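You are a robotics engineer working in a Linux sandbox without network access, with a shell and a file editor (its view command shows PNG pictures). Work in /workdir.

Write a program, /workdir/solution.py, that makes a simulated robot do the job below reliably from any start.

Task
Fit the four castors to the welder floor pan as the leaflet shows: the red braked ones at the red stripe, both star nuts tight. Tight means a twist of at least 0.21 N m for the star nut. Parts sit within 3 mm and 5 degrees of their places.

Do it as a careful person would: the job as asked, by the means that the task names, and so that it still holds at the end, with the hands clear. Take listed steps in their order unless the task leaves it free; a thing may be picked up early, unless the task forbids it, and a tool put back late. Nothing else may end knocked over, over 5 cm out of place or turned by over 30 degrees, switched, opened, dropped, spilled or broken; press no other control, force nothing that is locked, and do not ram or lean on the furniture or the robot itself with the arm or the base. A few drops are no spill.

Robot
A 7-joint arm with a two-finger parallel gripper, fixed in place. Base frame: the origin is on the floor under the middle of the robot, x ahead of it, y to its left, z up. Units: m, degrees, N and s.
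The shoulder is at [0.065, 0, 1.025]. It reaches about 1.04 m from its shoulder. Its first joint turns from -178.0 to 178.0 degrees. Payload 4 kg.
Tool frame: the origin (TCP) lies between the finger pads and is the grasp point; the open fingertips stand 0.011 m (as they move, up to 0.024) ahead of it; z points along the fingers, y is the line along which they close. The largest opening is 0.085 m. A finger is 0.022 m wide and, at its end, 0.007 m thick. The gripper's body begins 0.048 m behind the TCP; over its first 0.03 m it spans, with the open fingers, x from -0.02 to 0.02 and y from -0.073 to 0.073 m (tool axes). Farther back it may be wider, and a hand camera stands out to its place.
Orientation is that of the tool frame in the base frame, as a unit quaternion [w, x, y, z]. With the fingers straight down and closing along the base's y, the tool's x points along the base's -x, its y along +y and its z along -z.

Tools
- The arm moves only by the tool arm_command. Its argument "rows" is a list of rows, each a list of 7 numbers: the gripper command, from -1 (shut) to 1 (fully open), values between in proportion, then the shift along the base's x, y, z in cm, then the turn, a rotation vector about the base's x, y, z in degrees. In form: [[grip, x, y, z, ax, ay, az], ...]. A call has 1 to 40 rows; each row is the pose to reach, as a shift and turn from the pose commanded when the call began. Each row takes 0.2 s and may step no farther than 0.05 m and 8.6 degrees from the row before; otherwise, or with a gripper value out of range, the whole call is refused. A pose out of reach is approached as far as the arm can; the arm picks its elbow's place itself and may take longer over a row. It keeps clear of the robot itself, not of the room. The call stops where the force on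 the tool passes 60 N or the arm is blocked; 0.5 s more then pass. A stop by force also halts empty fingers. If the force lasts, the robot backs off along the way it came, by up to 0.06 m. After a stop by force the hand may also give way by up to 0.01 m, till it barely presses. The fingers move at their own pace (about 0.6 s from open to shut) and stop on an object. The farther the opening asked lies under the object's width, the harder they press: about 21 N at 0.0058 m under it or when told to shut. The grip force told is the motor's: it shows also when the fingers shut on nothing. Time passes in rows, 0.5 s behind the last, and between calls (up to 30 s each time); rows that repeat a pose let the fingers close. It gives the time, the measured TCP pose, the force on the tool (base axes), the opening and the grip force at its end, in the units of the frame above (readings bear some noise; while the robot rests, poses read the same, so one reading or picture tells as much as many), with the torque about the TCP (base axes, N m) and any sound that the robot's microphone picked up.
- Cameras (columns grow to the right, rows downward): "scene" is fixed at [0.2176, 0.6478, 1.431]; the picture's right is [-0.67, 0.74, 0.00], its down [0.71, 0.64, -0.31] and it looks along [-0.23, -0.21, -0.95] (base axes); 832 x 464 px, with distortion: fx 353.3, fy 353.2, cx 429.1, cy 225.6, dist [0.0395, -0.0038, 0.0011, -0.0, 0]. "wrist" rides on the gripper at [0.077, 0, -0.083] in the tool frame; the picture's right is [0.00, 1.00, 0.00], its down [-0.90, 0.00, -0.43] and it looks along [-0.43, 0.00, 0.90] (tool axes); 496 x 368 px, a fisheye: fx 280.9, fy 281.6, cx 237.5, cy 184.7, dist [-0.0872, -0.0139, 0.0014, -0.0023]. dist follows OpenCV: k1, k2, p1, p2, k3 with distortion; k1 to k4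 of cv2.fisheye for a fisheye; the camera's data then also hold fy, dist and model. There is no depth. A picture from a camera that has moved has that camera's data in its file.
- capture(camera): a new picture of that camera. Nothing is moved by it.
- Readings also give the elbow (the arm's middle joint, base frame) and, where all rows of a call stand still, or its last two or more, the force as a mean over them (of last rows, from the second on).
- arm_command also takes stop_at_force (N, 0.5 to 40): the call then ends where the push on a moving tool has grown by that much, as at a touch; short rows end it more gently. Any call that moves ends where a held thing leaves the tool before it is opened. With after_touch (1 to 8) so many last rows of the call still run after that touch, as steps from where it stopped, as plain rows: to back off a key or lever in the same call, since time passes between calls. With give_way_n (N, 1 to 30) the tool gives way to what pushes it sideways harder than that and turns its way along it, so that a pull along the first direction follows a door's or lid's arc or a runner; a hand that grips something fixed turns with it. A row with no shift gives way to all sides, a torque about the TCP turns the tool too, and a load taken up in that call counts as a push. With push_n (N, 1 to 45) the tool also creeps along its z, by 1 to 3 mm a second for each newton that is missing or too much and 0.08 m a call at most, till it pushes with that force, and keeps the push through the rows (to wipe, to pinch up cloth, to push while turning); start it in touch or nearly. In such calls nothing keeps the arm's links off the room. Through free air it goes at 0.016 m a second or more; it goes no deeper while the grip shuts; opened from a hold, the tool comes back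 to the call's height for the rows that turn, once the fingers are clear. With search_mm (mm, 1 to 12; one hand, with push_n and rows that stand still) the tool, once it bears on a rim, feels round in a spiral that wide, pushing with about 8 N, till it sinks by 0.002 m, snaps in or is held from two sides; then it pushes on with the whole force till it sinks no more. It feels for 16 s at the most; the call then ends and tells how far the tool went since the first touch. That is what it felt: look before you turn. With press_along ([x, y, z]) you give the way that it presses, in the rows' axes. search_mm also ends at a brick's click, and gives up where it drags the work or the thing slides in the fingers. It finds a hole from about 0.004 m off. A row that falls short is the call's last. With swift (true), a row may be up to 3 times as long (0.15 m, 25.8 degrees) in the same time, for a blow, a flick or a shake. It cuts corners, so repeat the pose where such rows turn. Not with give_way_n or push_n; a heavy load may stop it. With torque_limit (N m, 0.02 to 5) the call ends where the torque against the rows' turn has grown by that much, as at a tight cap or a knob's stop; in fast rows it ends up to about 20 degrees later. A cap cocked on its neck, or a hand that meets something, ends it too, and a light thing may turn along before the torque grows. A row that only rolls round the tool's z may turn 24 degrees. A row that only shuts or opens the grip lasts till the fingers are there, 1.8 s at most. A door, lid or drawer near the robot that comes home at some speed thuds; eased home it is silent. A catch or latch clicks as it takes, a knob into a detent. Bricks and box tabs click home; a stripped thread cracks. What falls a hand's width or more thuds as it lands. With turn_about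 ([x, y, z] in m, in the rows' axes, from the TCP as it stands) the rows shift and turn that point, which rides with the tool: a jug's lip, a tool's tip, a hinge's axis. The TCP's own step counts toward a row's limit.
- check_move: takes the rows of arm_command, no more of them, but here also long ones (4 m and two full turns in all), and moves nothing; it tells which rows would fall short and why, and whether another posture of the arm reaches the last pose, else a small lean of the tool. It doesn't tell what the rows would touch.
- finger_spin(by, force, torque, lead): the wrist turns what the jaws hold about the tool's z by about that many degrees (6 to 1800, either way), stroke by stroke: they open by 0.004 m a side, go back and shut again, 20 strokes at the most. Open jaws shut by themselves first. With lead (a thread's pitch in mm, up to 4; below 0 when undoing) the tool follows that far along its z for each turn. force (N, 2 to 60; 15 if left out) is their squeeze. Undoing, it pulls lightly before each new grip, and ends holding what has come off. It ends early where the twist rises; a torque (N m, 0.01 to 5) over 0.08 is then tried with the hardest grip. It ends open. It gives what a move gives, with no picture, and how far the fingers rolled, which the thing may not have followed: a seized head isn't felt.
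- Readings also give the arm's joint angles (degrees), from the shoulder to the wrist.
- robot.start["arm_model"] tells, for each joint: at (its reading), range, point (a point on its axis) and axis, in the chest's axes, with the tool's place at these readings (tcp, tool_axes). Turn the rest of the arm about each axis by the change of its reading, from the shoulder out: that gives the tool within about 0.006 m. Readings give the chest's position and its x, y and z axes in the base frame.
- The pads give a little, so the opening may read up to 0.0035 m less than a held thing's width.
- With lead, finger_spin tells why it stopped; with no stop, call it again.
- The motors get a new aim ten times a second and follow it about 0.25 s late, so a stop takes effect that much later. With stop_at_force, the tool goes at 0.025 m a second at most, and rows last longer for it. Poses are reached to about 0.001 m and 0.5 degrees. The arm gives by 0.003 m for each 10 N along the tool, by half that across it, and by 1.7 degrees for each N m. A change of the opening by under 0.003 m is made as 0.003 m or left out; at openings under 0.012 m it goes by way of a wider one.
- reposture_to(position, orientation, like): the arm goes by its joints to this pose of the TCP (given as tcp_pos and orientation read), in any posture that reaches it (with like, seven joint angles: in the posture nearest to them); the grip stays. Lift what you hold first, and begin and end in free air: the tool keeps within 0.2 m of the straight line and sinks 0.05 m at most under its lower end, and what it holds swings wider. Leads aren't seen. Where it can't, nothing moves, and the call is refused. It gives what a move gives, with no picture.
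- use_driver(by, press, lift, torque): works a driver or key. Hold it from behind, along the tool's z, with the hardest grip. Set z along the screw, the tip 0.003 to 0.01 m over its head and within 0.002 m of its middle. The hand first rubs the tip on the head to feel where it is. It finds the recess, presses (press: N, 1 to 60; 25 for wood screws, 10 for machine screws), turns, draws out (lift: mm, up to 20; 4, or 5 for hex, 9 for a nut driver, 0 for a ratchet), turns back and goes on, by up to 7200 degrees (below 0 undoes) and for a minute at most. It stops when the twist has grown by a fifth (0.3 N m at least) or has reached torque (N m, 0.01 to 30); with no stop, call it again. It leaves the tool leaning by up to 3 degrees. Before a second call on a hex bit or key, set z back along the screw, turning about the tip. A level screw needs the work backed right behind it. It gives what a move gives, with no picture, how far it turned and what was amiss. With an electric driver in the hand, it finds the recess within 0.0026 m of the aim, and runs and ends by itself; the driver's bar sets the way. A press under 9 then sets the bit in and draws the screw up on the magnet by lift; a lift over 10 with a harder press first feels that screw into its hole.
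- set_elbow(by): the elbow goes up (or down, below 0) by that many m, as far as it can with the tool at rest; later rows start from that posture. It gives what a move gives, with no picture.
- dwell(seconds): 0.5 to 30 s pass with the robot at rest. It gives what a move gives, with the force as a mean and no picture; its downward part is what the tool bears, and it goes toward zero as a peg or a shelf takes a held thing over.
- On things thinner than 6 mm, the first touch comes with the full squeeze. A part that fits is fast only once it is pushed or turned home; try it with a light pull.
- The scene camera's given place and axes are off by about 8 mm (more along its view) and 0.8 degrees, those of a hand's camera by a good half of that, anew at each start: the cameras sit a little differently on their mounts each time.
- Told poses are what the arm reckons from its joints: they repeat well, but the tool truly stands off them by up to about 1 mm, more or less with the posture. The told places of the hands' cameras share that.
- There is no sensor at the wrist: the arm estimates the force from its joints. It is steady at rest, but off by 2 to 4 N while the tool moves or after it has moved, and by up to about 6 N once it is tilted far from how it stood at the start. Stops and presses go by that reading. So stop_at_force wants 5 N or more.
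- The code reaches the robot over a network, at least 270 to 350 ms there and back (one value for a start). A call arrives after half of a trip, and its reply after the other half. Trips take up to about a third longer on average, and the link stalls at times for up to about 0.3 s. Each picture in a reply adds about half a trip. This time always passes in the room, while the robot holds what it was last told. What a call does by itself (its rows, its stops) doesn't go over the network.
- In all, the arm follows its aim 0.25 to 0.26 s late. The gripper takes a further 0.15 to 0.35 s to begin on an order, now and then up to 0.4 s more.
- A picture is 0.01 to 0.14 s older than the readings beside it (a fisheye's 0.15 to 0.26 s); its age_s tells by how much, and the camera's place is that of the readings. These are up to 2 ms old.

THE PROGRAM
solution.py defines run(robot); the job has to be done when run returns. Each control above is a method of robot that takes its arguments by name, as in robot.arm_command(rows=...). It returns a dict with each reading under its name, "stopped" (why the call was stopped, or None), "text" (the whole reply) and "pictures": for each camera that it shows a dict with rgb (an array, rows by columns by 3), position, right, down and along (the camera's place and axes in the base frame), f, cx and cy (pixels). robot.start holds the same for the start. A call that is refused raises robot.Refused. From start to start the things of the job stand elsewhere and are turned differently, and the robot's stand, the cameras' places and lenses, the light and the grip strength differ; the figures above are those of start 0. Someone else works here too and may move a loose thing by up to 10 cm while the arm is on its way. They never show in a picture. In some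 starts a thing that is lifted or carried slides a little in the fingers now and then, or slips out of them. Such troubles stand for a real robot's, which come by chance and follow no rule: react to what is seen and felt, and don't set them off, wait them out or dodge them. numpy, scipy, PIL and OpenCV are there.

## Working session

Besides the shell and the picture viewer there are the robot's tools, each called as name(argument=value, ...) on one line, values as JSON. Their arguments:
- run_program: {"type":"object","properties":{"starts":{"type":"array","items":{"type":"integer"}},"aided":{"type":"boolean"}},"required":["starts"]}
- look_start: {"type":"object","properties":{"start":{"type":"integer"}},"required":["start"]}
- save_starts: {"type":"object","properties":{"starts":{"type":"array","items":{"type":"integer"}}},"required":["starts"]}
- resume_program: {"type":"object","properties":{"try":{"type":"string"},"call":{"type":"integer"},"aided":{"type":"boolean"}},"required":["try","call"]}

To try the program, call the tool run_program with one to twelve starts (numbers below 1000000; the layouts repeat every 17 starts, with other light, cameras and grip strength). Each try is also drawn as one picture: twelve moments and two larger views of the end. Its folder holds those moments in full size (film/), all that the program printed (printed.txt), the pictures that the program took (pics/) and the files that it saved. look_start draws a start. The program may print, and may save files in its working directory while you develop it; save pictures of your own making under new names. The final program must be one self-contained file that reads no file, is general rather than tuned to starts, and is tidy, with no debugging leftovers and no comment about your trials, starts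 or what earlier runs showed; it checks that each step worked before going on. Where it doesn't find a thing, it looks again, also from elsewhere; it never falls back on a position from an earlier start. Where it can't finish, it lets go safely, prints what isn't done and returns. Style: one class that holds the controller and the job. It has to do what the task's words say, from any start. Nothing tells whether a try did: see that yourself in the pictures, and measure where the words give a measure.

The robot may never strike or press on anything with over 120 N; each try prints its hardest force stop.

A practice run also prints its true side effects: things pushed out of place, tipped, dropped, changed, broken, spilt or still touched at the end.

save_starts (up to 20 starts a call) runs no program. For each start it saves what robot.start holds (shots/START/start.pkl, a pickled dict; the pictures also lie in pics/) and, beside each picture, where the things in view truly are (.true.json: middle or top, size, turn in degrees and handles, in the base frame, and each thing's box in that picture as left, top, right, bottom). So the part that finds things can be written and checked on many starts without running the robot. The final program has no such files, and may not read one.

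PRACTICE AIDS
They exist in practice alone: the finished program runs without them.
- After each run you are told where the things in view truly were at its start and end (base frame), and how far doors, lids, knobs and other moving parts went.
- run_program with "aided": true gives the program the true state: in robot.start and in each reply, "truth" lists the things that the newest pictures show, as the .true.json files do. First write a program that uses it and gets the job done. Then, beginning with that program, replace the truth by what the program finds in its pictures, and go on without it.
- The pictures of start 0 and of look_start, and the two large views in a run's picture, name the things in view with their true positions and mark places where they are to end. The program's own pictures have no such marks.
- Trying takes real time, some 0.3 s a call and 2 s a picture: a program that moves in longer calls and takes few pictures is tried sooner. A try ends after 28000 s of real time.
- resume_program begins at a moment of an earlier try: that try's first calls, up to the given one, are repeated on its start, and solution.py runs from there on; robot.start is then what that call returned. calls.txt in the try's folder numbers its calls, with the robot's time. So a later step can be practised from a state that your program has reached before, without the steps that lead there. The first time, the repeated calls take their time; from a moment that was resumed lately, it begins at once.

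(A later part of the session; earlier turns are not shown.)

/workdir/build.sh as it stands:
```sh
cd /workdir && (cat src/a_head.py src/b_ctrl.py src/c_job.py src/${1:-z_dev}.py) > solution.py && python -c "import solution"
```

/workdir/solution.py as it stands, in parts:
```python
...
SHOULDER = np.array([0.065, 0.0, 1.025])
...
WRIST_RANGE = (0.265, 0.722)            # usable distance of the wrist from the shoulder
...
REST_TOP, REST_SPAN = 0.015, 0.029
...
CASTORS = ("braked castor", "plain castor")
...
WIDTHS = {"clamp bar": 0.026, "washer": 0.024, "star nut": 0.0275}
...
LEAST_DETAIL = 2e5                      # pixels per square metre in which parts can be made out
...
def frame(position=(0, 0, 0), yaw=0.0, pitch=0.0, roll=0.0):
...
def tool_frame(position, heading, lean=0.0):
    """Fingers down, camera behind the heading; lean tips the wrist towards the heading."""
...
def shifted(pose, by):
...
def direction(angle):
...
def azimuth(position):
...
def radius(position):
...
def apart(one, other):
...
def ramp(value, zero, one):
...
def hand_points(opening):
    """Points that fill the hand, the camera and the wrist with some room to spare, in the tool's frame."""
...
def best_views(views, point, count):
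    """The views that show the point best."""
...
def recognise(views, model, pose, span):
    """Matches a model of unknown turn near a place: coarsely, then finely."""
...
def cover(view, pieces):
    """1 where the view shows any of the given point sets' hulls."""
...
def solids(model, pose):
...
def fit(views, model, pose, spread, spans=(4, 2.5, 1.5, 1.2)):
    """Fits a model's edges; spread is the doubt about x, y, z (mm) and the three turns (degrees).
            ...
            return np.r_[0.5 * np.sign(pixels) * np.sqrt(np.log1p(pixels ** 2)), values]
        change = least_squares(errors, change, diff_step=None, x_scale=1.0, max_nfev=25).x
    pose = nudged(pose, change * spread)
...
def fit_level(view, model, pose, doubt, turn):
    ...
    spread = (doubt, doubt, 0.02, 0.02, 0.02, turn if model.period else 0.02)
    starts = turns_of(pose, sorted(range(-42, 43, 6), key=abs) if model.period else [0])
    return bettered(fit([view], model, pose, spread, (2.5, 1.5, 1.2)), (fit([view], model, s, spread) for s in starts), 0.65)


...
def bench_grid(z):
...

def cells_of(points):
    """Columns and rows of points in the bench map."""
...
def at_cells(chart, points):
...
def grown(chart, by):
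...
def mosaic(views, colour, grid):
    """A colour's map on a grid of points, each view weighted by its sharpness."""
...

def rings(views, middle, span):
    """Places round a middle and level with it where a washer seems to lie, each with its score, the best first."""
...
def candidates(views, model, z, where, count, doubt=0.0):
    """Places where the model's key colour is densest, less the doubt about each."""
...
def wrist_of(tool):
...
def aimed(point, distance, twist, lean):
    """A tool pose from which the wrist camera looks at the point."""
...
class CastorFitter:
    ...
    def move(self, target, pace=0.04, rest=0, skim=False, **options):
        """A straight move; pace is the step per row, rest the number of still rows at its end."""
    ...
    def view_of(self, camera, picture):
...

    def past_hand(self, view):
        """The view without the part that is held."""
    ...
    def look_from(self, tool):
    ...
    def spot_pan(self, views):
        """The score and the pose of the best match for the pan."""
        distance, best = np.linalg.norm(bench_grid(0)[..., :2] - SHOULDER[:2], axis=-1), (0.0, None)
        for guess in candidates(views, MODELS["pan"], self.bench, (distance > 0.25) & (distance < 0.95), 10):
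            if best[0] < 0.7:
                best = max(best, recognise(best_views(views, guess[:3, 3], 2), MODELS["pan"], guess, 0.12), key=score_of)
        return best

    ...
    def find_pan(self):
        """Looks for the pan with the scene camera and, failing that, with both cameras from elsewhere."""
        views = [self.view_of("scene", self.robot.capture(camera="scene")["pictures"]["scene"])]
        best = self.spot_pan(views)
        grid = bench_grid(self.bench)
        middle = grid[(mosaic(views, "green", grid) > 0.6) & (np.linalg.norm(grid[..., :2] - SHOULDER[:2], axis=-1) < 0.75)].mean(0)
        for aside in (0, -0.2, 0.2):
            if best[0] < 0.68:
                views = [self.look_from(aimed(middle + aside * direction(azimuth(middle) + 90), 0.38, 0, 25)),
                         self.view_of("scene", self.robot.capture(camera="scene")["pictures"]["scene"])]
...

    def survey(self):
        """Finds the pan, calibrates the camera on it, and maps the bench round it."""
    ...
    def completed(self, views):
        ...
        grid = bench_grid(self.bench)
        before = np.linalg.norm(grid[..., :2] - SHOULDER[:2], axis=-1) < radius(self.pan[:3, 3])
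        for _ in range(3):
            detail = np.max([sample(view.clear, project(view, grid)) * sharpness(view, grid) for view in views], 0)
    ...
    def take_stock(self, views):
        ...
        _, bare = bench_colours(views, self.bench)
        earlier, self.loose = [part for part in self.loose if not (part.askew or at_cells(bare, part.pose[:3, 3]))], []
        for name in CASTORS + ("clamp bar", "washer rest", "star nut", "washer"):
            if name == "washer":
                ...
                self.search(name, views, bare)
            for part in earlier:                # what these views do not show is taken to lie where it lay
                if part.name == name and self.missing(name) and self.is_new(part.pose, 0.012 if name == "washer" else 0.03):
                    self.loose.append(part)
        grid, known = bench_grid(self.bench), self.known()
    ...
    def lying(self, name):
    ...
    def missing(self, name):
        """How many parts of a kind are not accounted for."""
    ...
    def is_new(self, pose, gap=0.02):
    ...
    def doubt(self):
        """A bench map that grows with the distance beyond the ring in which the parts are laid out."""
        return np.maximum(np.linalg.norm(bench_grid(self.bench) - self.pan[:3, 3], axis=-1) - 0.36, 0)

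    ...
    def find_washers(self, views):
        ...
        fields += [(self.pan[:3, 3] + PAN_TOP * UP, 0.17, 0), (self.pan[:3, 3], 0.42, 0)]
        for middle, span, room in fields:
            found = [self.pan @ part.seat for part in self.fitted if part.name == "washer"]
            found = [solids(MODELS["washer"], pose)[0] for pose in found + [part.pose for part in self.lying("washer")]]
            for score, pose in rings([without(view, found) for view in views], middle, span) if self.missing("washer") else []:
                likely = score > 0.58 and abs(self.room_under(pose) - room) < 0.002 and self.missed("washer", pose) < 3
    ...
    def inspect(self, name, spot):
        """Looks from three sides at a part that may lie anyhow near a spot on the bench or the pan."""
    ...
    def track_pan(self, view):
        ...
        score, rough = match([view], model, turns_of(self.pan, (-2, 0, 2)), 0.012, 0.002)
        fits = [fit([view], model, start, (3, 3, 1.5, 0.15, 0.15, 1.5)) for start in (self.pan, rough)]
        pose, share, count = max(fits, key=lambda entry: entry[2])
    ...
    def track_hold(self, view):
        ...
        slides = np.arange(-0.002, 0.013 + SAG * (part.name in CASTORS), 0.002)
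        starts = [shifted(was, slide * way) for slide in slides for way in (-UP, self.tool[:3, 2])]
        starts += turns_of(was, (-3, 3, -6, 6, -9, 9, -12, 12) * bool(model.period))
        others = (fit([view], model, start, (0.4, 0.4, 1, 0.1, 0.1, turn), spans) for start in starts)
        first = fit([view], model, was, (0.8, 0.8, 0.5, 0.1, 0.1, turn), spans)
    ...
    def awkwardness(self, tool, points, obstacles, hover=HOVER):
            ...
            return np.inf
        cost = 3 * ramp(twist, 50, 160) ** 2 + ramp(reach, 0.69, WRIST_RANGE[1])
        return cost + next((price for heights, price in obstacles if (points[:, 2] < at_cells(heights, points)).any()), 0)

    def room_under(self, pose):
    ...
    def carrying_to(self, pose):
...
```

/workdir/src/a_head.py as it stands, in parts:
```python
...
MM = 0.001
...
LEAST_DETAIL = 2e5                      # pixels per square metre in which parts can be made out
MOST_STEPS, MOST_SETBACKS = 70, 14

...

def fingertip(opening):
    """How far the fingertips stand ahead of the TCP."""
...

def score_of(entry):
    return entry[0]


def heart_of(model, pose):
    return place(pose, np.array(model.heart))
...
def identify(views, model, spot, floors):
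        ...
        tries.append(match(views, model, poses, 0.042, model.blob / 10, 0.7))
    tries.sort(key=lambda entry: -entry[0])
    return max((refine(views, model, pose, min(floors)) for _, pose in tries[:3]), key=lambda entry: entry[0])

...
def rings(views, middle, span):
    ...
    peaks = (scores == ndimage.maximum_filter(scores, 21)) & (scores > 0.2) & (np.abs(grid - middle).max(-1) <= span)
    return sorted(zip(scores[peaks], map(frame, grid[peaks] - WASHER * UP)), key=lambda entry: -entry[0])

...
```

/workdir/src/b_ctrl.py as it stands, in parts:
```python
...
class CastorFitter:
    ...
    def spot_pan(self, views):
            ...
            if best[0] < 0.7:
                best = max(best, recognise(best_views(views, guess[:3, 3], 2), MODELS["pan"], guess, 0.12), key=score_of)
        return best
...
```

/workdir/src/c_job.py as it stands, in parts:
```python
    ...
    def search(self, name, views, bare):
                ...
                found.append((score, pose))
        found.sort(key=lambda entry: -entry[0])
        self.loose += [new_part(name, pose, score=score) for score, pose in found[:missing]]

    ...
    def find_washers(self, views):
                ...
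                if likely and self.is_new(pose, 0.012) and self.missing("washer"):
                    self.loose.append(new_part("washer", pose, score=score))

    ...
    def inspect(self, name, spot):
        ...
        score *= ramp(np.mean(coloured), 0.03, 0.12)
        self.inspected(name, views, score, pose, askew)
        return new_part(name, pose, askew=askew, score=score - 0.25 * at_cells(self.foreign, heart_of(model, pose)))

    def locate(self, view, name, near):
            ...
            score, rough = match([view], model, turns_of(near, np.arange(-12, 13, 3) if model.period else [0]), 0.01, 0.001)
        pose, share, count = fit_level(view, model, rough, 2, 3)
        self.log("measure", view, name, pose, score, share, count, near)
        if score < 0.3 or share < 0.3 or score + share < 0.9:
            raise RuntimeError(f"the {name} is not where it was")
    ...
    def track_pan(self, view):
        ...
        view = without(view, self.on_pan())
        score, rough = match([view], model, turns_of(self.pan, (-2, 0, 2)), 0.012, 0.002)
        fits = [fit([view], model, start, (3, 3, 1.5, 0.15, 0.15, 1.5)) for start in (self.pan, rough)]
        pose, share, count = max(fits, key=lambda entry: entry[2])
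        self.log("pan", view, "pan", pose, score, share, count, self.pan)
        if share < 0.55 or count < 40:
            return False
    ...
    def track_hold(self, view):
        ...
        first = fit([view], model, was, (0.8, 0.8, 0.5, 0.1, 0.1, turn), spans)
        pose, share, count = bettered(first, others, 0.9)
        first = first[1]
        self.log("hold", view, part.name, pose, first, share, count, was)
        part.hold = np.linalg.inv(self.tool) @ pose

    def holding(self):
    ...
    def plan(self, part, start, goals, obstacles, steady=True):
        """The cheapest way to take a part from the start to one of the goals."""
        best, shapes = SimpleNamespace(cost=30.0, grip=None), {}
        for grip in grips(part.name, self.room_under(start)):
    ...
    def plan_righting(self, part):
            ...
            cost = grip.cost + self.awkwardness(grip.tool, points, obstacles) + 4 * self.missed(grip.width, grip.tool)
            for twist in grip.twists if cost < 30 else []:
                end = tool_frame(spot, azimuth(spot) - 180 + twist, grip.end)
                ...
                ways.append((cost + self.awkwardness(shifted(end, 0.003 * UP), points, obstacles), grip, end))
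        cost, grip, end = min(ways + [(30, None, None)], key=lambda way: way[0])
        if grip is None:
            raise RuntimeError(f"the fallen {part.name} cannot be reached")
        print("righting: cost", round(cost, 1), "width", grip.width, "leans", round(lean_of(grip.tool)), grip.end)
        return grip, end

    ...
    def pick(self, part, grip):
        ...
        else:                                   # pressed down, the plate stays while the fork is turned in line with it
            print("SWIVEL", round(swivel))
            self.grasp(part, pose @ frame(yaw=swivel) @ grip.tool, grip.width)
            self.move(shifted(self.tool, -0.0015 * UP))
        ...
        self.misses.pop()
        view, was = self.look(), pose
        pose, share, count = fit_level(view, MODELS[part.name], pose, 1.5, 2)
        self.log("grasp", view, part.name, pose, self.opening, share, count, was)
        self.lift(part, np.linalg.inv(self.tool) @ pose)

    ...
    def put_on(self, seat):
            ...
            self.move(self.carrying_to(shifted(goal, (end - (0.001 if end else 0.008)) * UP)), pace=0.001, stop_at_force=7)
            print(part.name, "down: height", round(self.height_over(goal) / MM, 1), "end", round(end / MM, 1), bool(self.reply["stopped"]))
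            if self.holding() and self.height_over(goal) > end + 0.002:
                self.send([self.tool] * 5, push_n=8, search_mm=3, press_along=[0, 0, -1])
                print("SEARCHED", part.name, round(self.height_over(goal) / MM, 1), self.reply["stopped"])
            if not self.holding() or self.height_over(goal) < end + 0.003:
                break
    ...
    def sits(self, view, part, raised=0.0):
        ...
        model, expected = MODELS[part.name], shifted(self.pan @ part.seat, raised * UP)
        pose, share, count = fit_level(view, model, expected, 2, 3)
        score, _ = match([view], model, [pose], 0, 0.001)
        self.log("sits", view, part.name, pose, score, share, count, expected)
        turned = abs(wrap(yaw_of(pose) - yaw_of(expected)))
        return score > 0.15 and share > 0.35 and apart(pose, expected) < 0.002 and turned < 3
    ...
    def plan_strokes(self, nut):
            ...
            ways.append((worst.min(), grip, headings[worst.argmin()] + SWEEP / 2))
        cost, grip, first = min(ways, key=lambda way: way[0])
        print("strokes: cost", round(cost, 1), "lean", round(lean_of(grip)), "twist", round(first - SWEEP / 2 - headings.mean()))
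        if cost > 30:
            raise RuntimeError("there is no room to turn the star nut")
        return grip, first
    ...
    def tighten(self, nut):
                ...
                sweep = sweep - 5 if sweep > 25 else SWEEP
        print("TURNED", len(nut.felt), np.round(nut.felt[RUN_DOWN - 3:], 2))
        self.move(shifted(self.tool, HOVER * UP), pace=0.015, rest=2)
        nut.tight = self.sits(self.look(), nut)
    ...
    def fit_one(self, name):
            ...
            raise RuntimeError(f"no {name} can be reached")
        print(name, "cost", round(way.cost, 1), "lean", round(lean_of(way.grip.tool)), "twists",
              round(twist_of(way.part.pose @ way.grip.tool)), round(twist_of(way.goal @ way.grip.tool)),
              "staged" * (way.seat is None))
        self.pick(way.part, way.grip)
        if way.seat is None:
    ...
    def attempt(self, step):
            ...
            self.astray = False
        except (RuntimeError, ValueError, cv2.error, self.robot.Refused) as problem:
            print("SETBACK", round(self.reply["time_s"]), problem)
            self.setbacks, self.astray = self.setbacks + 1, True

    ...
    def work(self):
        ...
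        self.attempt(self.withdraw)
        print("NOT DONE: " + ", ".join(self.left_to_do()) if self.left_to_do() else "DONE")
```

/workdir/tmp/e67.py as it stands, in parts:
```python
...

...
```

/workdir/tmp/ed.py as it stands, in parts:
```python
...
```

```bash
cd /workdir/tmp && export OMP_NUM_THREADS=1 OPENBLAS_NUM_THREADS=1 && timeout 560 python t58.py hold castor '02[78]' 2>&1 | awk '{ if ($0 ~ /^hold/) print; else { split($0,a,"|"); split(a[2],n," "); split(a[3],o," "); if ((n[2]-o[2])>0.7 || (n[4]-o[3])^2>2.5) print } }' | cut -c1-130
```

```text
27:46:027 hold brake OK  sc0.58 sh0.74 n55 | xy 2.0 z -0.8 yaw 0.4 | old 2.3 2.1 3.7 tilt 1
27:46:058 hold plain OK  sc0.49 sh0.61 n48 | xy 0.7 z -3.5 yaw 1.8 | old 0.7 -1.5 2.4 tilt 3
27:47:031 hold plain OK  sc0.01 sh0.18 n15 | xy 15.0 z -4.0 yaw -1.0 | old 15.0 1.6 0.3 tilt 21
27:48:043 hold plain OK  sc0.62 sh0.78 n66 | xy 0.7 z -3.3 yaw 0.2 | old 0.8 -0.0 -0.0 tilt 1
28:60:057 hold plain OK  sc0.37 sh0.73 n26 | xy 0.5 z -3.1 yaw -1.1 | old 0.5 0.5 -0.3 tilt 1
28:64:005 hold brake OK  sc0.32 sh0.54 n10 | xy 0.8 z -5.5 yaw 0.8 | old 0.5 2.1 -0.2 tilt 1
28:64:009 hold brake OK  sc0.39 sh0.62 n11 | xy 0.1 z -3.4 yaw 0.9 | old 0.2 2.2 0.9 tilt 0
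28:64:027 hold plain OK  sc0.02 sh0.19 n9 | xy 15.7 z -10.5 yaw -2.1 | old 15.6 3.1 -1.1 tilt 21
28:66:003 hold brake OK  sc0.35 sh0.74 n32 | xy 1.1 z -2.3 yaw -0.2 | old 1.0 -0.3 -0.6 tilt 0
28:66:005 hold brake OK  sc0.39 sh0.74 n34 | xy 0.5 z -2.3 yaw -0.2 | old 0.4 -0.6 -0.7 tilt 0
28:66:011 hold brake OK  sc0.16 sh0.28 n17 | xy 10.2 z -2.6 yaw 1.7 | old 10.1 1.6 -0.2 tilt 15
28:66:035 hold plain OK  sc0.31 sh0.45 n22 | xy 1.9 z -2.6 yaw 4.1 | old 2.0 -0.9 6.3 tilt 0
28:68:011 hold brake OK  sc0.13 sh0.24 n16 | xy 10.3 z -4.0 yaw 1.0 | old 10.3 1.9 -0.2 tilt 16
hold braked 70 sh [0.21 0.5  0.71] n [ 2.  7. 48.] yaw rms 0.5
hold plain  70 sh [0.51 0.55 0.72] n [11. 21. 50.] yaw rms 0.5
```

```bash
cd /workdir && cp -r src tmp/src_hooks && cd tmp && cat > e72.py <<'E'
from ed import *
sub(C,[
('''        print("righting: cost", round(cost, 1), "width", grip.width, "leans", round(lean_of(grip.tool)), grip.end)\n''',''),
('        cost, grip, end = min(ways + [(30, None, None)], key=lambda way: way[0])','        _, grip, end = min(ways + [(MOST_COST, None, None)], key=rating)'),
('for twist in grip.twists if cost < 30 else []:','for twist in grip.twists if cost < MOST_COST else []:'),
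('SimpleNamespace(cost=30.0, grip=None)','SimpleNamespace(cost=MOST_COST, grip=None)'),
('        if cost > 30:\n','        if cost > MOST_COST:\n'),
('cost, grip, first = min(ways, key=lambda way: way[0])','cost, grip, first = min(ways, key=rating)'),
('        self.inspected(name, views, score, pose, askew)\n',''),
('        pose, share, count = fit_level(view, model, rough, 2, 3)\n        self.log("measure", view, name, pose, score, share, count, near)\n',
 '        pose, share, _ = fit_level(view, model, rough, 2, 3)\n'),
('        score, rough = match([view], model, turns_of(self.pan, (-2, 0, 2)), 0.012, 0.002)','        _, rough = match([view], model, turns_of(self.pan, (-2, 0, 2)), 0.012, 0.002)'),
('        pose, share, count = max(fits, key=lambda entry: entry[2])\n        self.log("pan", view, "pan", pose, score, share, count, self.pan)\n        if share < 0.55 or count < 40:',
 '        pose, share, strength = max(fits, key=lambda entry: entry[2])\n        if share < 0.55 or strength < 40:'),
('''        pose, share, count = bettered(first, others, 0.9)
        first = first[1]
        self.log("hold", view, part.name, pose, first, share, count, was)
        part.hold = np.linalg.inv(self.tool) @ pose
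''','''        part.hold = np.linalg.inv(self.tool) @ bettered(first, others, 0.9)[0]
'''),
('            print("SWIVEL", round(swivel))\n',''),
('''        view, was = self.look(), pose
        pose, share, count = fit_level(view, MODELS[part.name], pose, 1.5, 2)
        self.log("grasp", view, part.name, pose, self.opening, share, count, was)
''','''        pose = fit_level(self.look(), MODELS[part.name], pose, 1.5, 2)[0]
'''),
('''            print(part.name, "down: height", round(self.height_over(goal) / MM, 1), "end", round(end / MM, 1), bool(self.reply["stopped"]))\n''',''),
('''                print("SEARCHED", part.name, round(self.height_over(goal) / MM, 1), self.reply["stopped"])\n''',''),
('        pose, share, count = fit_level(view, model, expected, 2, 3)\n','        pose, share, _ = fit_level(view, model, expected, 2, 3)\n'),
('        self.log("sits", view, part.name, pose, score, share, count, expected)\n',''),
('''        print("strokes: cost", round(cost, 1), "lean", round(lean_of(grip)), "twist", round(first - SWEEP / 2 - headings.mean()))\n''',''),
('''        print("TURNED", len(nut.felt), np.round(nut.felt[RUN_DOWN - 3:], 2))\n''',''),
(between(C,'        print(name, "cost"','        self.pick(way.part'),''),
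('''        except (RuntimeError, ValueError, cv2.error, self.robot.Refused) as problem:
            print("SETBACK", round(self.reply["time_s"]), problem)
''','''        except Exception as problem:            # whatever goes wrong, the hand must not be left holding a part
            print(f"Setback after {self.reply['time_s']:.0f} s: {problem}")
'''),
('''        print("NOT DONE: " + ", ".join(self.left_to_do()) if self.left_to_do() else "DONE")''',
 '''        left = self.left_to_do()
        print("Not done: " + ", ".join(left) if left else "Done: all four castors are fitted and both nuts are tight.")


def run(robot):
    CastorFitter(robot).work()'''),
('''        found.sort(key=lambda entry: -entry[0])
        self.loose += [new_part(name, pose, score=score) for score, pose in found[:missing]]''',
 '''        self.loose += [new_part(name, pose) for _, pose in sorted(found, key=rating, reverse=True)[:missing]]'''),
('new_part("washer", pose, score=score)','new_part("washer", pose)'),
('key=score_of','key=rating'),
])
sub(B,[('key=score_of','key=rating')])
sub(A,[('def score_of(entry):\n    return entry[0]\n\n\n',''),
('def fingertip(opening):','def rating(entry):\n    """The score or the cost with which a tuple begins."""\n    return entry[0]\n\n\ndef fingertip(opening):'),
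('    tries.sort(key=lambda entry: -entry[0])\n','    tries.sort(key=rating, reverse=True)\n'),
('for _, pose in tries[:3]), key=lambda entry: entry[0])','for _, pose in tries[:3]), key=rating)'),
('grid[peaks] - WASHER * UP)), key=lambda entry: -entry[0])','grid[peaks] - WASHER * UP)), key=rating, reverse=True)'),
('MOST_STEPS, MOST_SETBACKS = 70, 14','MOST_COST = 30.0                        # of a way to handle a part that is still worth trying\nMOST_STEPS, MOST_SETBACKS = 70, 14'),
])
E
python e72.py && cd .. && cat > src/z_final.py </dev/null && sh build.sh z_final && awk 'length>120{print FILENAME":"FNR": "$0}' src/a_head.py src/b_ctrl.py src/c_job.py; grep -n "print(\|self.log" solution.py | cut -c1-100; python - <<'E'
import ast,re,collections
src=open('/workdir/solution.py').read(); t=ast.parse(src)
names=collections.Counter(re.findall(r'[A-Za-z_][A-Za-z_0-9]*',src))
for n in ast.walk(t):
    if isinstance(n,ast.FunctionDef):
        if names[n.name]<2: print('unused def',n.name)
        st={x.id for x in ast.walk(n) if isinstance(x,ast.Name) and isinstance(x.ctx,ast.Store)}|{a.arg for a in n.args.args}
        ld={x.id for x in ast.walk(n) if isinstance(x,ast.Name) and isinstance(x.ctx,ast.Load)}
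        if st-ld-{'_','self'}: print('unused in',n.name,st-ld-{'_','self'})
for n in t.body:
    if isinstance(n,ast.Assign):
        for x in ast.walk(n):
            if isinstance(x,ast.Name) and isinstance(x.ctx,ast.Store) and names[x.id]<2: print('unused const',x.id)
E
```

```text
src/a_head.py:317:     return {"green": green, "shiny": 1 - 0.3 * green, "dusky": dusky, "dark": dark * (1 - red), "red": red, "yellow": yellow, "grey": grey,
src/a_head.py:547:     """Fits a part that lies level at a known height, trying ever more turned starts; doubt is in mm, turn in degrees."""
src/a_head.py:550:     return bettered(fit([view], model, pose, spread, (2.5, 1.5, 1.2)), (fit([view], model, s, spread) for s in starts), 0.65)
src/a_head.py:575:     view.light = np.float32(np.minimum(view.rgb / np.exp(bench), 2.2) ** 1.4)     # a scale in which blur hardly shifts edges
src/b_ctrl.py:18:     return np.degrees(np.arcsin(tool[:3, 2] @ (np.sin(slope) * direction(azimuth(wrist_of(tool))) - np.cos(slope) * UP)))
src/b_ctrl.py:132:     return tool_frame((0, 0, 0.002 + 0.003 * slope), 0, lean) @ frame((0.004 * slope, 0, -fingertip(WIDTHS["star nut"])))
src/c_job.py:6:         middle = grid[(mosaic(views, "green", grid) > 0.6) & (np.linalg.norm(grid[..., :2] - SHOULDER[:2], axis=-1) < 0.75)].mean(0)
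src/c_job.py:40:             blind = ndimage.distance_transform_edt(self.outline.top & before & (self.doubt() == 0) & (detail < LEAST_DETAIL))
src/c_job.py:51:         views += [self.look_from(aimed(self.pan[:3, 3], 0.33, twist, lean)) for twist, lean in ((60, 5), (-60, 5), (0, 25))]
src/c_job.py:68:                 if part.name == name and self.missing(name) and self.is_new(part.pose, 0.012 if name == "washer" else 0.03):
src/c_job.py:123:         inland = (ndimage.binary_erosion if name in CASTORS else ndimage.binary_dilation)(self.outline.top, iterations=2)
src/c_job.py:142:         posts = [rest.pose @ frame((side * REST_SPAN, 0, REST_TOP)) for rest in self.lying("washer rest") for side in (-1, 1)]
src/c_job.py:152:             for score, pose in rings([without(view, found) for view in views], middle, span) if self.missing("washer") else []:
src/c_job.py:165:         doubt = 2 * self.doubt() + 0.3 * self.foreign + np.linalg.norm(bench_grid(0)[..., :2] - self.last_held[:2], axis=-1)
src/c_job.py:194:         coloured = [np.average(v.maps[model.key] * v.clear, weights=cover(v, solids(model, pose)) + 1e-9) for v in views]
src/c_job.py:204:             score, rough = match([view], model, turns_of(near, np.arange(-12, 13, 3) if model.period else [0]), 0.01, 0.001)
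src/c_job.py:256:         return cost + next((price for heights, price in obstacles if (points[:, 2] < at_cells(heights, points)).any()), 0)
src/c_job.py:327:         return np.vstack([hand_points(self.opening)] + (solids(MODELS[self.held.name], self.held.hold) if self.held else []))
src/c_job.py:414:         self.misses = [(tried, pose) for tried, pose in self.misses if tried != part.name or apart(pose, frame(spot)) > 0.04]
src/c_job.py:474:             self.move(self.carrying_to(shifted(goal, (end - (0.001 if end else 0.008)) * UP)), pace=0.001, stop_at_force=7)
src/c_job.py:516:             costs = [self.awkwardness(self.round_nut(nut, grip, heading), points, obstacles, 0.02) for heading in headings]
1618:            print(f"Setback after {self.reply['time_s']:.0f} s: {problem}")
1639:        print("Not done: " + ", ".join(left) if left else "Done: all four castors are fitted an
unused def run
unused def __init__
```

```bash
cd /workdir/tmp && cat > e73.py <<'E'
from ed import *
sub(A,[
('''    return {"green": green, "shiny": 1 - 0.3 * green, "dusky": dusky, "dark": dark * (1 - red), "red": red, "yellow": yellow, "grey": grey,
            "wood": wood, "brass": brass, "knob": np.maximum(dark * (1 - red), brass),
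''','''    return {"green": green, "red": red, "yellow": yellow, "grey": grey, "wood": wood, "brass": brass,
            "dark": dark * (1 - red), "knob": np.maximum(dark * (1 - red), brass),
            "shiny": 1 - 0.3 * green, "dusky": dusky,
'''),
('"""Fits a part that lies level at a known height, trying ever more turned starts; doubt is in mm, turn in degrees."""',
 '"""Fits a part that lies level at a known height, from ever more turned guesses; doubt in mm, turn in degrees."""'),
('''    starts = turns_of(pose, sorted(range(-42, 43, 6), key=abs) if model.period else [0])
    return bettered(fit([view], model, pose, spread, (2.5, 1.5, 1.2)), (fit([view], model, s, spread) for s in starts), 0.65)
''','''    guesses = turns_of(pose, sorted(range(-42, 43, 6), key=abs) if model.period else [0])
    others = (fit([view], model, guess, spread) for guess in guesses)
    return bettered(fit([view], model, pose, spread, (2.5, 1.5, 1.2)), others, 0.65)
'''),
('** 1.4)     # a scale in which blur hardly shifts edges','** 1.4)   # so scaled, blur hardly shifts edges'),
('def cells_of(points):','''def distances(point):
    """A bench map of the distances from a point."""
    return np.linalg.norm(bench_grid(0)[..., :2] - point[:2], axis=-1)


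def cells_of(points):'''),
('x_scale=1.0, max_nfev=25','max_nfev=25'),('least_squares(errors, change, diff_step=None, ','least_squares(errors, change, '),
])
sub(B,[
('''    return np.degrees(np.arcsin(tool[:3, 2] @ (np.sin(slope) * direction(azimuth(wrist_of(tool))) - np.cos(slope) * UP)))
''','''    down = np.sin(slope) * direction(azimuth(wrist_of(tool))) - np.cos(slope) * UP
    return np.degrees(np.arcsin(tool[:3, 2] @ down))
'''),
('''    return tool_frame((0, 0, 0.002 + 0.003 * slope), 0, lean) @ frame((0.004 * slope, 0, -fingertip(WIDTHS["star nut"])))
''','''    tips = tool_frame((0, 0, 0.002 + 0.003 * slope), 0, lean)
    return tips @ frame((0.004 * slope, 0, -fingertip(WIDTHS["star nut"])))
'''),
('''        distance, best = np.linalg.norm(bench_grid(0)[..., :2] - SHOULDER[:2], axis=-1), (0.0, None)
        for guess in candidates(views, MODELS["pan"], self.bench, (distance > 0.25) & (distance < 0.95), 10):
            if best[0] < 0.7:
                best = max(best, recognise(best_views(views, guess[:3, 3], 2), MODELS["pan"], guess, 0.12), key=rating)
''','''        model, reach, best = MODELS["pan"], distances(SHOULDER), (0.0, None)
        for guess in candidates(views, model, self.bench, (reach > 0.25) & (reach < 0.95), 10):
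            if rating(best) < 0.7:
                best = max(best, recognise(best_views(views, guess[:3, 3], 2), model, guess, 0.12), key=rating)
'''),
('''    def past_hand(self, view):''','''    def overview(self):
        return self.view_of("scene", self.robot.capture(camera="scene")["pictures"]["scene"])

    def past_hand(self, view):'''),
])
sub(C,[
(between(C,'        views = [self.view_of("scene"','    def survey'),
'''        views = [self.overview()]
        best, grid = self.spot_pan(views), bench_grid(self.bench)
        middle = grid[(mosaic(views, "green", grid) > 0.6) & (distances(SHOULDER) < 0.75)].mean(0)
        for aside in (0, -0.2, 0.2):
            if rating(best) < 0.68:
                lookout = aimed(middle + aside * direction(azimuth(middle) + 90), 0.38, 0, 25)
                best = max(best, self.spot_pan([self.look_from(lookout), self.overview()]), key=rating)
        if rating(best) < 0.55:
            raise RuntimeError("the pan was not found")
        self.pan = best[1]

'''),
('''        before = np.linalg.norm(grid[..., :2] - SHOULDER[:2], axis=-1) < radius(self.pan[:3, 3])
''','''        wanted = self.outline.top & (distances(SHOULDER) < radius(self.pan[:3, 3])) & (self.doubt() == 0)
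'''),
('self.outline.top & before & (self.doubt() == 0) & (detail < LEAST_DETAIL))','wanted & (detail < LEAST_DETAIL))'),
('''        views += [self.look_from(aimed(self.pan[:3, 3], 0.33, twist, lean)) for twist, lean in ((60, 5), (-60, 5), (0, 25))]
''','''        for twist, lean in ((60, 5), (-60, 5), (0, 25)):
            views.append(self.look_from(aimed(self.pan[:3, 3], 0.33, twist, lean)))
'''),
('''        earlier, self.loose = [part for part in self.loose if not (part.askew or at_cells(bare, part.pose[:3, 3]))], []
''','''        earlier = [part for part in self.loose if not (part.askew or at_cells(bare, part.pose[:3, 3]))]
        self.loose = []
'''),
('''            for part in earlier:                # what these views do not show is taken to lie where it lay
                if part.name == name and self.missing(name) and self.is_new(part.pose, 0.012 if name == "washer" else 0.03):
''','''            gap = 0.012 if name == "washer" else 0.03
            for part in earlier:                # what these views do not show is taken to lie where it lay
                if part.name == name and self.missing(name) and self.is_new(part.pose, gap):
'''),
('''        inland = (ndimage.binary_erosion if name in CASTORS else ndimage.binary_dilation)(self.outline.top, iterations=2)
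        inland &= grown(''','''        resized = ndimage.binary_erosion if name in CASTORS else ndimage.binary_dilation
        inland = resized(self.outline.top, iterations=2)
        inland &= grown('''),
('''        posts = [rest.pose @ frame((side * REST_SPAN, 0, REST_TOP)) for rest in self.lying("washer rest") for side in (-1, 1)]
''','''        posts = [rest.pose @ frame((side * REST_SPAN, 0, REST_TOP))
                 for rest in self.lying("washer rest") for side in (-1, 1)]
'''),
('''        for middle, span, room in fields:
            found =''','''        for middle, span, room in fields:
            if not self.missing("washer"):
                break
            found ='''),
('middle, span) if self.missing("washer") else []:','middle, span):'),
('np.linalg.norm(bench_grid(0)[..., :2] - self.last_held[:2], axis=-1)','distances(self.last_held)'),
('return np.maximum(np.linalg.norm(bench_grid(self.bench) - self.pan[:3, 3], axis=-1) - 0.36, 0)','return np.maximum(distances(self.pan[:3, 3]) - 0.36, 0)'),
('''        coloured = [np.average(v.maps[model.key] * v.clear, weights=cover(v, solids(model, pose)) + 1e-9) for v in views]
''','''        body = solids(model, pose)
        coloured = [np.average(view.maps[model.key] * view.clear, weights=cover(view, body) + 1e-9) for view in views]
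'''),
('''            score, rough = match([view], model, turns_of(near, np.arange(-12, 13, 3) if model.period else [0]), 0.01, 0.001)
''','''            guesses = turns_of(near, np.arange(-12, 13, 3) if model.period else [0])
            score, rough = match([view], model, guesses, 0.01, 0.001)
'''),
('''        cost = 3 * ramp(twist, 50, 160) ** 2 + ramp(reach, 0.69, WRIST_RANGE[1])
        return cost + next((price for heights, price in obstacles if (points[:, 2] < at_cells(heights, points)).any()), 0)
''','''        prices = (price for heights, price in obstacles if (points[:, 2] < at_cells(heights, points)).any())
        return 3 * ramp(twist, 50, 160) ** 2 + ramp(reach, 0.69, WRIST_RANGE[1]) + next(prices, 0)
'''),
('''        grid = bench_grid(self.bench)
        reach = np.linalg.norm(grid[..., :2] - SHOULDER[:2], axis=-1)
        worth = np.minimum(room, 0.09) - 0.5 * np.maximum(np.abs(reach - 0.52) - 0.08, 0)
        return grid.reshape(-1, 3)[np.argmax(worth - 0.02 * np.linalg.norm(grid - near[:3, 3], axis=-1))]
''','''        worth = np.minimum(room, 0.09) - 0.5 * np.maximum(np.abs(distances(SHOULDER) - 0.52) - 0.08, 0)
        return bench_grid(self.bench).reshape(-1, 3)[np.argmax(worth - 0.02 * distances(near[:3, 3]))]
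'''),
('''        return np.vstack([hand_points(self.opening)] + (solids(MODELS[self.held.name], self.held.hold) if self.held else []))
''','''        load = solids(MODELS[self.held.name], self.held.hold) if self.held else []
        return np.vstack([hand_points(self.opening)] + load)
'''),
('''        self.misses = [(tried, pose) for tried, pose in self.misses if tried != part.name or apart(pose, frame(spot)) > 0.04]
''','''        self.misses = [(tried, pose) for tried, pose in self.misses
                       if tried != part.name or apart(pose, frame(spot)) > 0.04]
'''),
('''            self.move(self.carrying_to(shifted(goal, (end - (0.001 if end else 0.008)) * UP)), pace=0.001, stop_at_force=7)
''','''            depth = end - (0.001 if end else 0.008)
            self.move(self.carrying_to(shifted(goal, depth * UP)), pace=0.001, stop_at_force=7)
'''),
('''            costs = [self.awkwardness(self.round_nut(nut, grip, heading), points, obstacles, 0.02) for heading in headings]
''','''            tools = [self.round_nut(nut, grip, heading) for heading in headings]
            costs = [self.awkwardness(tool, points, obstacles, 0.02) for tool in tools]
'''),
('''        starts = [shifted(was, slide * way) for slide in slides for way in (-UP, self.tool[:3, 2])]
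        starts += turns_of(''','''        guesses = [shifted(was, slide * way) for slide in slides for way in (-UP, self.tool[:3, 2])]
        guesses += turns_of('''),
('others = (fit([view], model, start, (0.4, 0.4, 1, 0.1, 0.1, turn), spans) for start in starts)','others = (fit([view], model, guess, (0.4, 0.4, 1, 0.1, 0.1, turn), spans) for guess in guesses)'),
('fits = [fit([view], model, start, (3, 3, 1.5, 0.15, 0.15, 1.5)) for start in (self.pan, rough)]','fits = [fit([view], model, guess, (3, 3, 1.5, 0.15, 0.15, 1.5)) for guess in (self.pan, rough)]'),
])
E
python e73.py && cd .. && sh build.sh z_final && awk 'length>120{print FILENAME":"FNR": "$0}' solution.py; python -c "import scipy; print(scipy.__version__)"; python - <<'E'
import inspect, scipy.optimize as o
print(inspect.signature(o.least_squares))
E
```

```text
1.16.1
(fun, x0, jac='2-point', bounds=(-inf, inf), method='trf', ftol=1e-08, xtol=1e-08, gtol=1e-08, x_scale=None, loss='linear', f_scale=1.0, diff_step=None, tr_solver=None, tr_options=None, jac_sparsity=None, max_nfev=None, verbose=0, args=(), kwargs=None, callback=None, workers=None)
```

```bash
cd /workdir/tmp && export OMP_NUM_THREADS=1 OPENBLAS_NUM_THREADS=1 && cat > t75.py <<'E'
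# smoke test of the final file on stored pictures, with a robot that goes exactly where it is told
import sys,json,pickle,glob,traceback; sys.path.insert(0,'/workdir')
import numpy as np, cv2, solution as S
from scipy.spatial.transform import Rotation as R
def load(path):
    pic=json.load(open(path+'.json')); pic['rgb']=cv2.imread(path+'.png')[...,::-1].copy(); return pic
class Fake:
    class Refused(Exception): pass
    def __init__(s,run):
        s.start=pickle.load(open('/workdir/shots/100/start.pkl','rb')); s.r={k:v for k,v in s.start.items() if k!='pictures'}; s.r['stopped']=None
        s.pics={c:[p[:-4] for p in sorted(glob.glob(f'/workdir/runs/{run}/pics/*_{c}.png'))][1:] for c in ('scene','wrist')}; s.n=0
    def capture(s,camera):
        pic=load(s.pics[camera].pop(0)); r=dict(s.r); r['pictures']={camera:pic}
        if camera=='wrist':
            v=S.make_view(pic,0.085,np.zeros(6),np.log([80.,115,100])); x,y,z,w=R.from_matrix(v.tool[:3,:3]).as_quat()
            s.r['tcp_pos']=list(v.tool[:3,3]); s.r['orientation']=[w,x,y,z]; r.update(tcp_pos=s.r['tcp_pos'])
        return r
    def arm_command(s,rows,**o):
        row=np.array(rows[-1]); w,x,y,z=s.r['orientation']; q=(R.from_rotvec(row[4:],degrees=True)*R.from_quat([x,y,z,w])).as_quat()
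        s.r=dict(s.r,tcp_pos=list(np.array(s.r['tcp_pos'])+row[1:4]/100),orientation=[q[3],*q[:3]],opening=(row[0]+1)/2*0.085 if row[0]>-1 else s.grip); s.n+=1
        return s.r
    def set_elbow(s,by): return s.r
    def reposture_to(s,**k): return s.r
if __name__=='__main__':
    rb=Fake('034_start72'); rb.grip=0.030; f=S.CastorFitter(rb); f.unflip=lambda:None
    f.survey(); print([(p.name,p.pose[:2,3].round(3)) for p in f.loose])
    f.fit_one('braked castor'); print(f.left_to_do())
    for name in S.ORDER[1:]:
        print(name,[round(f.plan_fitting(p).cost,1) for p in f.lying(name)])
    p=f.lying('plain castor')[0]; p.askew=True; print(f.plan_righting(p)[0].width)
    nut=S.new_part('star nut',seat=S.seats('star nut')[0]); nut.pose=f.pan@nut.seat; print(f.plan_strokes(nut)[1])
    for fn in (lambda:f.recover(), lambda:f.hunt('star nut',[f.look()]), lambda:f.withdraw()):
        try: fn(); print('ok')
        except RuntimeError as e: print('runtime',e)
E
time python t75.py
```

```text
[('braked castor', array([0.544, 0.271])), ('braked castor', array([0.257, 0.571])), ('plain castor', array([0.216, 0.648])), ('plain castor', array([0.611, 0.385])), ('clamp bar', array([0.531, 0.131])), ('clamp bar', array([0.079, 0.581])), ('washer rest', array([0.375, 0.27 ])), ('star nut', array([0.416, 0.168])), ('star nut', array([0.198, 0.514])), ('washer', array([0.355, 0.293])), ('washer', array([0.393, 0.248]))]
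['fit a braked castor', 'fit a plain castor', 'fit a plain castor', 'fit a clamp bar', 'fit a clamp bar', 'fit a washer', 'fit a washer', 'fit a star nut', 'fit a star nut', 'tighten a star nut', 'tighten a star nut']
plain castor [np.float64(0.0), np.float64(0.3)]
clamp bar [np.float64(1.8), np.float64(1.2)]
washer [np.float64(4.2), np.float64(4.2)]
star nut [np.float64(1.2), np.float64(1.2)]
0.02
-96.05729184896154
ok
ok
ok
real	1m34.389s
user	1m32.055s
sys	0m2.884s
```

run_program(starts=[200,201,202,203,204,205,206,207,208,209,210,211])

```text
start 200: the program ran to its end; ended at 1423 s after 637 calls; force stops 0; side effects: none; picture: runs/037_start200/film.png
truly, at the start (base frame, m): welder floor pan middle [0.399, 0.557, 0.756], turned -48.0 degrees; braked castor middle [0.519, 0.277, 0.732], turned -17.0 degrees; braked castor middle [0.188, 0.602, 0.732], turned 142.0 degrees; clamp bar middle [0.083, 0.63, 0.739], turned -155.0 degrees; wide washer middle [0.236, 0.427, 0.746], turned -37.0 degrees; plain castor middle [0.234, 0.717, 0.732], turned -23.0 degrees; plain castor middle [0.669, 0.506, 0.732], turned -23.0 degrees; clamp bar middle [0.429, 0.19, 0.739], turned 81.0 degrees; wide washer middle [0.282, 0.392, 0.746], turned -37.0 degrees; star nut middle [0.158, 0.49, 0.736], turned -52.0 degrees; star nut middle [0.426, 0.344, 0.736], turned -155.0 degrees; washer rest middle [0.259, 0.409, 0.737], turned -37.0 degrees; braked castor wheel middle [0.177, 0.611, 0.771], turned to -0.0 degrees (shut 0.0, open 360.0); braked castor fork middle [0.184, 0.605, 0.752], turned to 0.0 degrees (shut 0.0, open 360.0); braked castor pedal middle [0.161, 0.623, 0.742], turned to -0.0 degrees (shut 0.0, open 24.0); plain castor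 wheel middle [0.247, 0.711, 0.771], turned to -0.0 degrees (shut 0.0, open 360.0)
truly, at the end (base frame, m): welder floor pan middle [0.4, 0.557, 0.756], turned -48.0 degrees; braked castor middle [0.388, 0.668, 0.752], turned 42.0 degrees; braked castor middle [0.29, 0.58, 0.752], turned -138.0 degrees; clamp bar middle [0.459, 0.49, 0.76], turned 132.0 degrees; plain castor middle [0.41, 0.447, 0.752], turned -138.0 degrees; plain castor middle [0.509, 0.535, 0.752], turned 42.0 degrees; clamp bar middle [0.339, 0.624, 0.76], turned -47.0 degrees; star nut middle [0.339, 0.624, 0.778], turned -54.0 degrees; star nut middle [0.46, 0.49, 0.778], turned 110.0 degrees; braked castor wheel middle [0.28, 0.571, 0.791], turned to -0.9 degrees (shut 0.0, open 360.0); braked castor fork middle [0.287, 0.577, 0.772], turned to 0.6 degrees (shut 0.0, open 360.0); braked castor wheel middle [0.399, 0.678, 0.791], turned to -1.1 degrees (shut 0.0, open 360.0); braked castor pedal middle [0.265, 0.557, 0.762], turned to -0.0 degrees (shut 0.0, open 24.0); braked castor fork middle [0.392, 0.672, 0.772], turned to 0.3 degrees (shut 0.0, open 360.0); braked castor pedal middle [0.414, 0.691, 0.762], turned to -0.0 degrees (shut 0.0, open 24.0); plain castor wheel middle [0.4, 0.438, 0.791], turned to -46.7 degrees (shut 0.0, open 360.0)
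truly, parts that move: braked castor wheel turns from 0 (shut) to 360 (open) degrees: -0 at the start, -0.7 to 0.1 on the way, -0.7 at the end; braked castor fork turns from 0 (shut) to 360 (open) degrees: 0 at the start, 0 to 0.8 on the way, 0.7 at the end; braked castor pedal turns from 0 (shut) to 24 (open) degrees: -0 at the start, -0 to -0 on the way, -0 at the end; plain castor wheel turns from 0 (shut) to 360 (open) degrees: -0 at the start, -46.7 to 22.8 on the way, -46.7 at the end; plain castor fork turns from 0 (shut) to 360 (open) degrees: 0 at the start, -1 to 0 on the way, -1 at the end; braked castor wheel turns from 0 (shut) to 360 (open) degrees: -0 at the start, -0 to -0 on the way, -0 at the end; braked castor fork turns from 0 (shut) to 360 (open) degrees: 0 at the start, 0 to 0 on the way, 0 at the end; braked castor wheel turns from 0 (shut) to 360 (open) degrees: -0 at the start, -0 to -0 on the way, -0 at the end
Done: all four castors are fitted and both nuts are tight.

start 201: the program ran to its end; ended at 1547 s after 678 calls; force stops 0; side effects: none; picture: runs/037_start201/film.png
truly, at the start (base frame, m): welder floor pan middle [0.318, 0.459, 0.756], turned 47.0 degrees; braked castor middle [0.381, 0.278, 0.732], turned -49.0 degrees; braked castor middle [0.099, 0.533, 0.732], turned -77.0 degrees; clamp bar middle [0.175, 0.702, 0.739], turned 59.0 degrees; wide washer middle [0.203, 0.317, 0.746], turned -49.0 degrees; plain castor middle [0.176, 0.59, 0.732], turned 29.0 degrees; plain castor middle [0.498, 0.203, 0.732], turned 21.0 degrees; clamp bar middle [0.507, 0.338, 0.739], turned 140.0 degrees; wide washer middle [0.241, 0.273, 0.746], turned -49.0 degrees; star nut middle [0.131, 0.391,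 0.736], turned 145.0 degrees; star nut middle [0.303, 0.23, 0.736], turned 77.0 degrees; plain castor wheel middle [0.511, 0.208, 0.771], turned to -0.0 degrees (shut 0.0, open 360.0); plain castor fork middle [0.502, 0.205, 0.752], turned to 0.0 degrees (shut 0.0, open 360.0); braked castor wheel middle [0.39, 0.267, 0.771], turned to -0.0 degrees (shut 0.0, open 360.0); braked castor pedal middle [0.403, 0.252, 0.742], turned to -0.0 degrees (shut 0.0, open 24.0); braked castor fork middle [0.384, 0.274, 0.752], turned to 0.0 degrees (shut 0.0, open 360.0)
truly, at the end (base frame, m): welder floor pan middle [0.318, 0.459, 0.756], turned 47.0 degrees; braked castor middle [0.209, 0.438, 0.752], turned 137.0 degrees; braked castor middle [0.305, 0.348, 0.752], turned -43.0 degrees; clamp bar middle [0.379, 0.524, 0.76], turned 47.0 degrees; plain castor middle [0.427, 0.479, 0.752], turned -43.0 degrees; plain castor middle [0.331, 0.57, 0.752], turned 137.0 degrees; clamp bar middle [0.256, 0.393, 0.76], turned -132.0 degrees; star nut middle [0.379, 0.525, 0.778], turned 54.0 degrees; star nut middle [0.257, 0.393, 0.778], turned 27.0 degrees; plain castor wheel middle [0.438, 0.47, 0.791], turned to 0.2 degrees (shut 0.0, open 360.0); plain castor wheel middle [0.32, 0.579, 0.791], turned to -2.2 degrees (shut 0.0, open 360.0); plain castor fork middle [0.431, 0.476, 0.772], turned to 0.1 degrees (shut 0.0, open 360.0); plain castor fork middle [0.327, 0.573, 0.772], turned to 0.1 degrees (shut 0.0, open 360.0); braked castor wheel middle [0.315, 0.339, 0.791], turned to -0.7 degrees (shut 0.0, open 360.0); braked castor wheel middle [0.199, 0.448, 0.791], turned to -0.3 degrees (shut 0.0, open 360.0); braked castor fork middle [0.308, 0.345, 0.772], turned to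 1.5 degrees (shut 0.0, open 360.0)
truly, parts that move: plain castor wheel turns from 0 (shut) to 360 (open) degrees: -0 at the start, -2.4 to 19.2 on the way, 0.3 at the end; plain castor fork turns from 0 (shut) to 360 (open) degrees: 0 at the start, -0.9 to 2.4 on the way, -0 at the end; braked castor wheel turns from 0 (shut) to 360 (open) degrees: -0 at the start, -0.7 to -0 on the way, -0.7 at the end; braked castor pedal turns from 0 (shut) to 24 (open) degrees: -0 at the start, -0 to -0 on the way, -0 at the end; braked castor fork turns from 0 (shut) to 360 (open) degrees: 0 at the start, -0.9 to 1.7 on the way, 1.5 at the end; braked castor wheel turns from 0 (shut) to 360 (open) degrees: -0 at the start, -0 to 0.1 on the way, 0.1 at the end; braked castor wheel turns from 0 (shut) to 360 (open) degrees: -0 at the start, -0 to -0 on the way, -0 at the end; braked castor wheel turns from 0 (shut) to 360 (open) degrees: -0.5 at the start, -0.5 to -0.5 on the way, -0.5 at the end
Setback after 235 s: the arm did not get through (stopped in row 6: the held thing left the tool; the commanded pose is now the measured one)
Done: all four castors are fitted and both nuts are tight.

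start 202: the program ran to its end; ended at 1167 s after 574 calls; force stops 0; side effects: none; picture: runs/037_start202/film.png
truly, at the start (base frame, m): welder floor pan middle [0.354, 0.534, 0.756], turned -46.0 degrees; braked castor middle [0.489, 0.307, 0.732], turned 21.0 degrees; braked castor middle [0.206, 0.771, 0.732], turned 153.0 degrees; clamp bar middle [0.103, 0.621, 0.739], turned -80.0 degrees; wide washer middle [0.243, 0.403, 0.746], turned -62.0 degrees; plain castor middle [0.29, 0.814, 0.732], turned 140.0 degrees; plain castor middle [0.535, 0.416, 0.732], turned -168.0 degrees; clamp bar middle [0.456, 0.233, 0.739], turned 41.0 degrees; wide washer middle [0.27, 0.352, 0.746], turned -62.0 degrees; star nut middle [0.101, 0.501, 0.736], turned -123.0 degrees; star nut middle [0.363, 0.282, 0.736], turned -27.0 degrees; washer rest middle [0.257, 0.378, 0.737], turned -62.0 degrees; brass outlet guide middle [0.017, 0.735, 0.746], turned 45.0 degrees; braked castor wheel middle [0.194, 0.777, 0.771], turned to -0.0 degrees (shut 0.0, open 360.0); grooved feed roll middle [-0.042, 0.771, 0.736], turned -45.0 degrees; braked castor fork middle [0.202, 0.773, 0.752], turned to 0.0 degrees (shut 0.0, open 360.0)
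truly, at the end (base frame, m): welder floor pan middle [0.354, 0.534, 0.756], turned -46.0 degrees; braked castor middle [0.339, 0.645, 0.752], turned 44.0 degrees; braked castor middle [0.244, 0.554, 0.752], turned -135.0 degrees; clamp bar middle [0.291, 0.599, 0.761], turned -45.0 degrees; wide washer middle [0.243, 0.403, 0.746], turned -62.0 degrees; plain castor middle [0.463, 0.515, 0.752], turned 44.0 degrees; plain castor middle [0.369, 0.424, 0.752], turned -136.0 degrees; clamp bar middle [0.416, 0.47, 0.761], turned 134.0 degrees; wide washer middle [0.291, 0.599, 0.77], turned -45.0 degrees; star nut middle [0.101, 0.501, 0.736], turned -123.0 degrees; star nut middle [0.363, 0.282, 0.736], turned -27.0 degrees; braked castor wheel middle [0.234, 0.544, 0.791], turned to -113.3 degrees (shut 0.0, open 360.0); braked castor fork middle [0.24, 0.55, 0.772], turned to -0.2 degrees (shut 0.0, open 360.0); braked castor pedal middle [0.219, 0.53, 0.762], turned to -0.0 degrees (shut 0.0, open 24.0); braked castor wheel middle [0.349, 0.655, 0.791], turned to 0.0 degrees (shut 0.0, open 360.0); plain castor wheel middle [0.359, 0.415, 0.791], turned to -1.8 degrees (shut 0.0, open 360.0)
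truly, parts that move: braked castor wheel turns from 0 (shut) to 360 (open) degrees: -0 at the start, -113.4 to 14.2 on the way, -113.3 at the end; braked castor fork turns from 0 (shut) to 360 (open) degrees: 0 at the start, -1.6 to 1.1 on the way, -0.2 at the end; plain castor wheel turns from 0 (shut) to 360 (open) degrees: -0 at the start, -1.8 to 20 on the way, -1.8 at the end; plain castor fork turns from 0 (shut) to 360 (open) degrees: 0 at the start, -0.4 to 0.6 on the way, 0.3 at the end; braked castor pedal turns from 0 (shut) to 24 (open) degrees: -0 at the start, -0 to -0 on the way, -0 at the end; braked castor fork turns from 0 (shut) to 360 (open) degrees: -0.6 at the start, -0.6 to -0.6 on the way, -0.6 at the end; braked castor fork turns from 0 (shut) to 360 (open) degrees: 1.1 at the start, 1.1 to 1.1 on the way, 1.1 at the end; braked castor fork turns from 0 (shut) to 360 (open) degrees: -0.6 at the start, -0.6 to -0.6 on the way, -0.6 at the end
Setback after 384 s: the arm did not get through (stopped in row 5: the held thing left the tool; the commanded pose is now the measured one)
Setback after 666 s: no washer can be reached
Setback after 705 s: no washer can be reached
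Setback after 748 s: no washer can be reached
Setback after 787 s: no washer can be reached
Setback after 830 s: no washer can be reached
Setback after 873 s: no washer can be reached
Setback after 911 s: no washer can be reached
Setback after 953 s: no washer can be reached
Setback after 993 s: no washer can be reached
Setback after 1036 s: no washer can be reached
Setback after 1077 s: no washer can be reached
Setback after 1116 s: no washer can be reached
Setback after 1156 s: no washer can be reached
Not done: fit a washer, fit a star nut, fit a star nut, tighten a star nut, tighten a star nut

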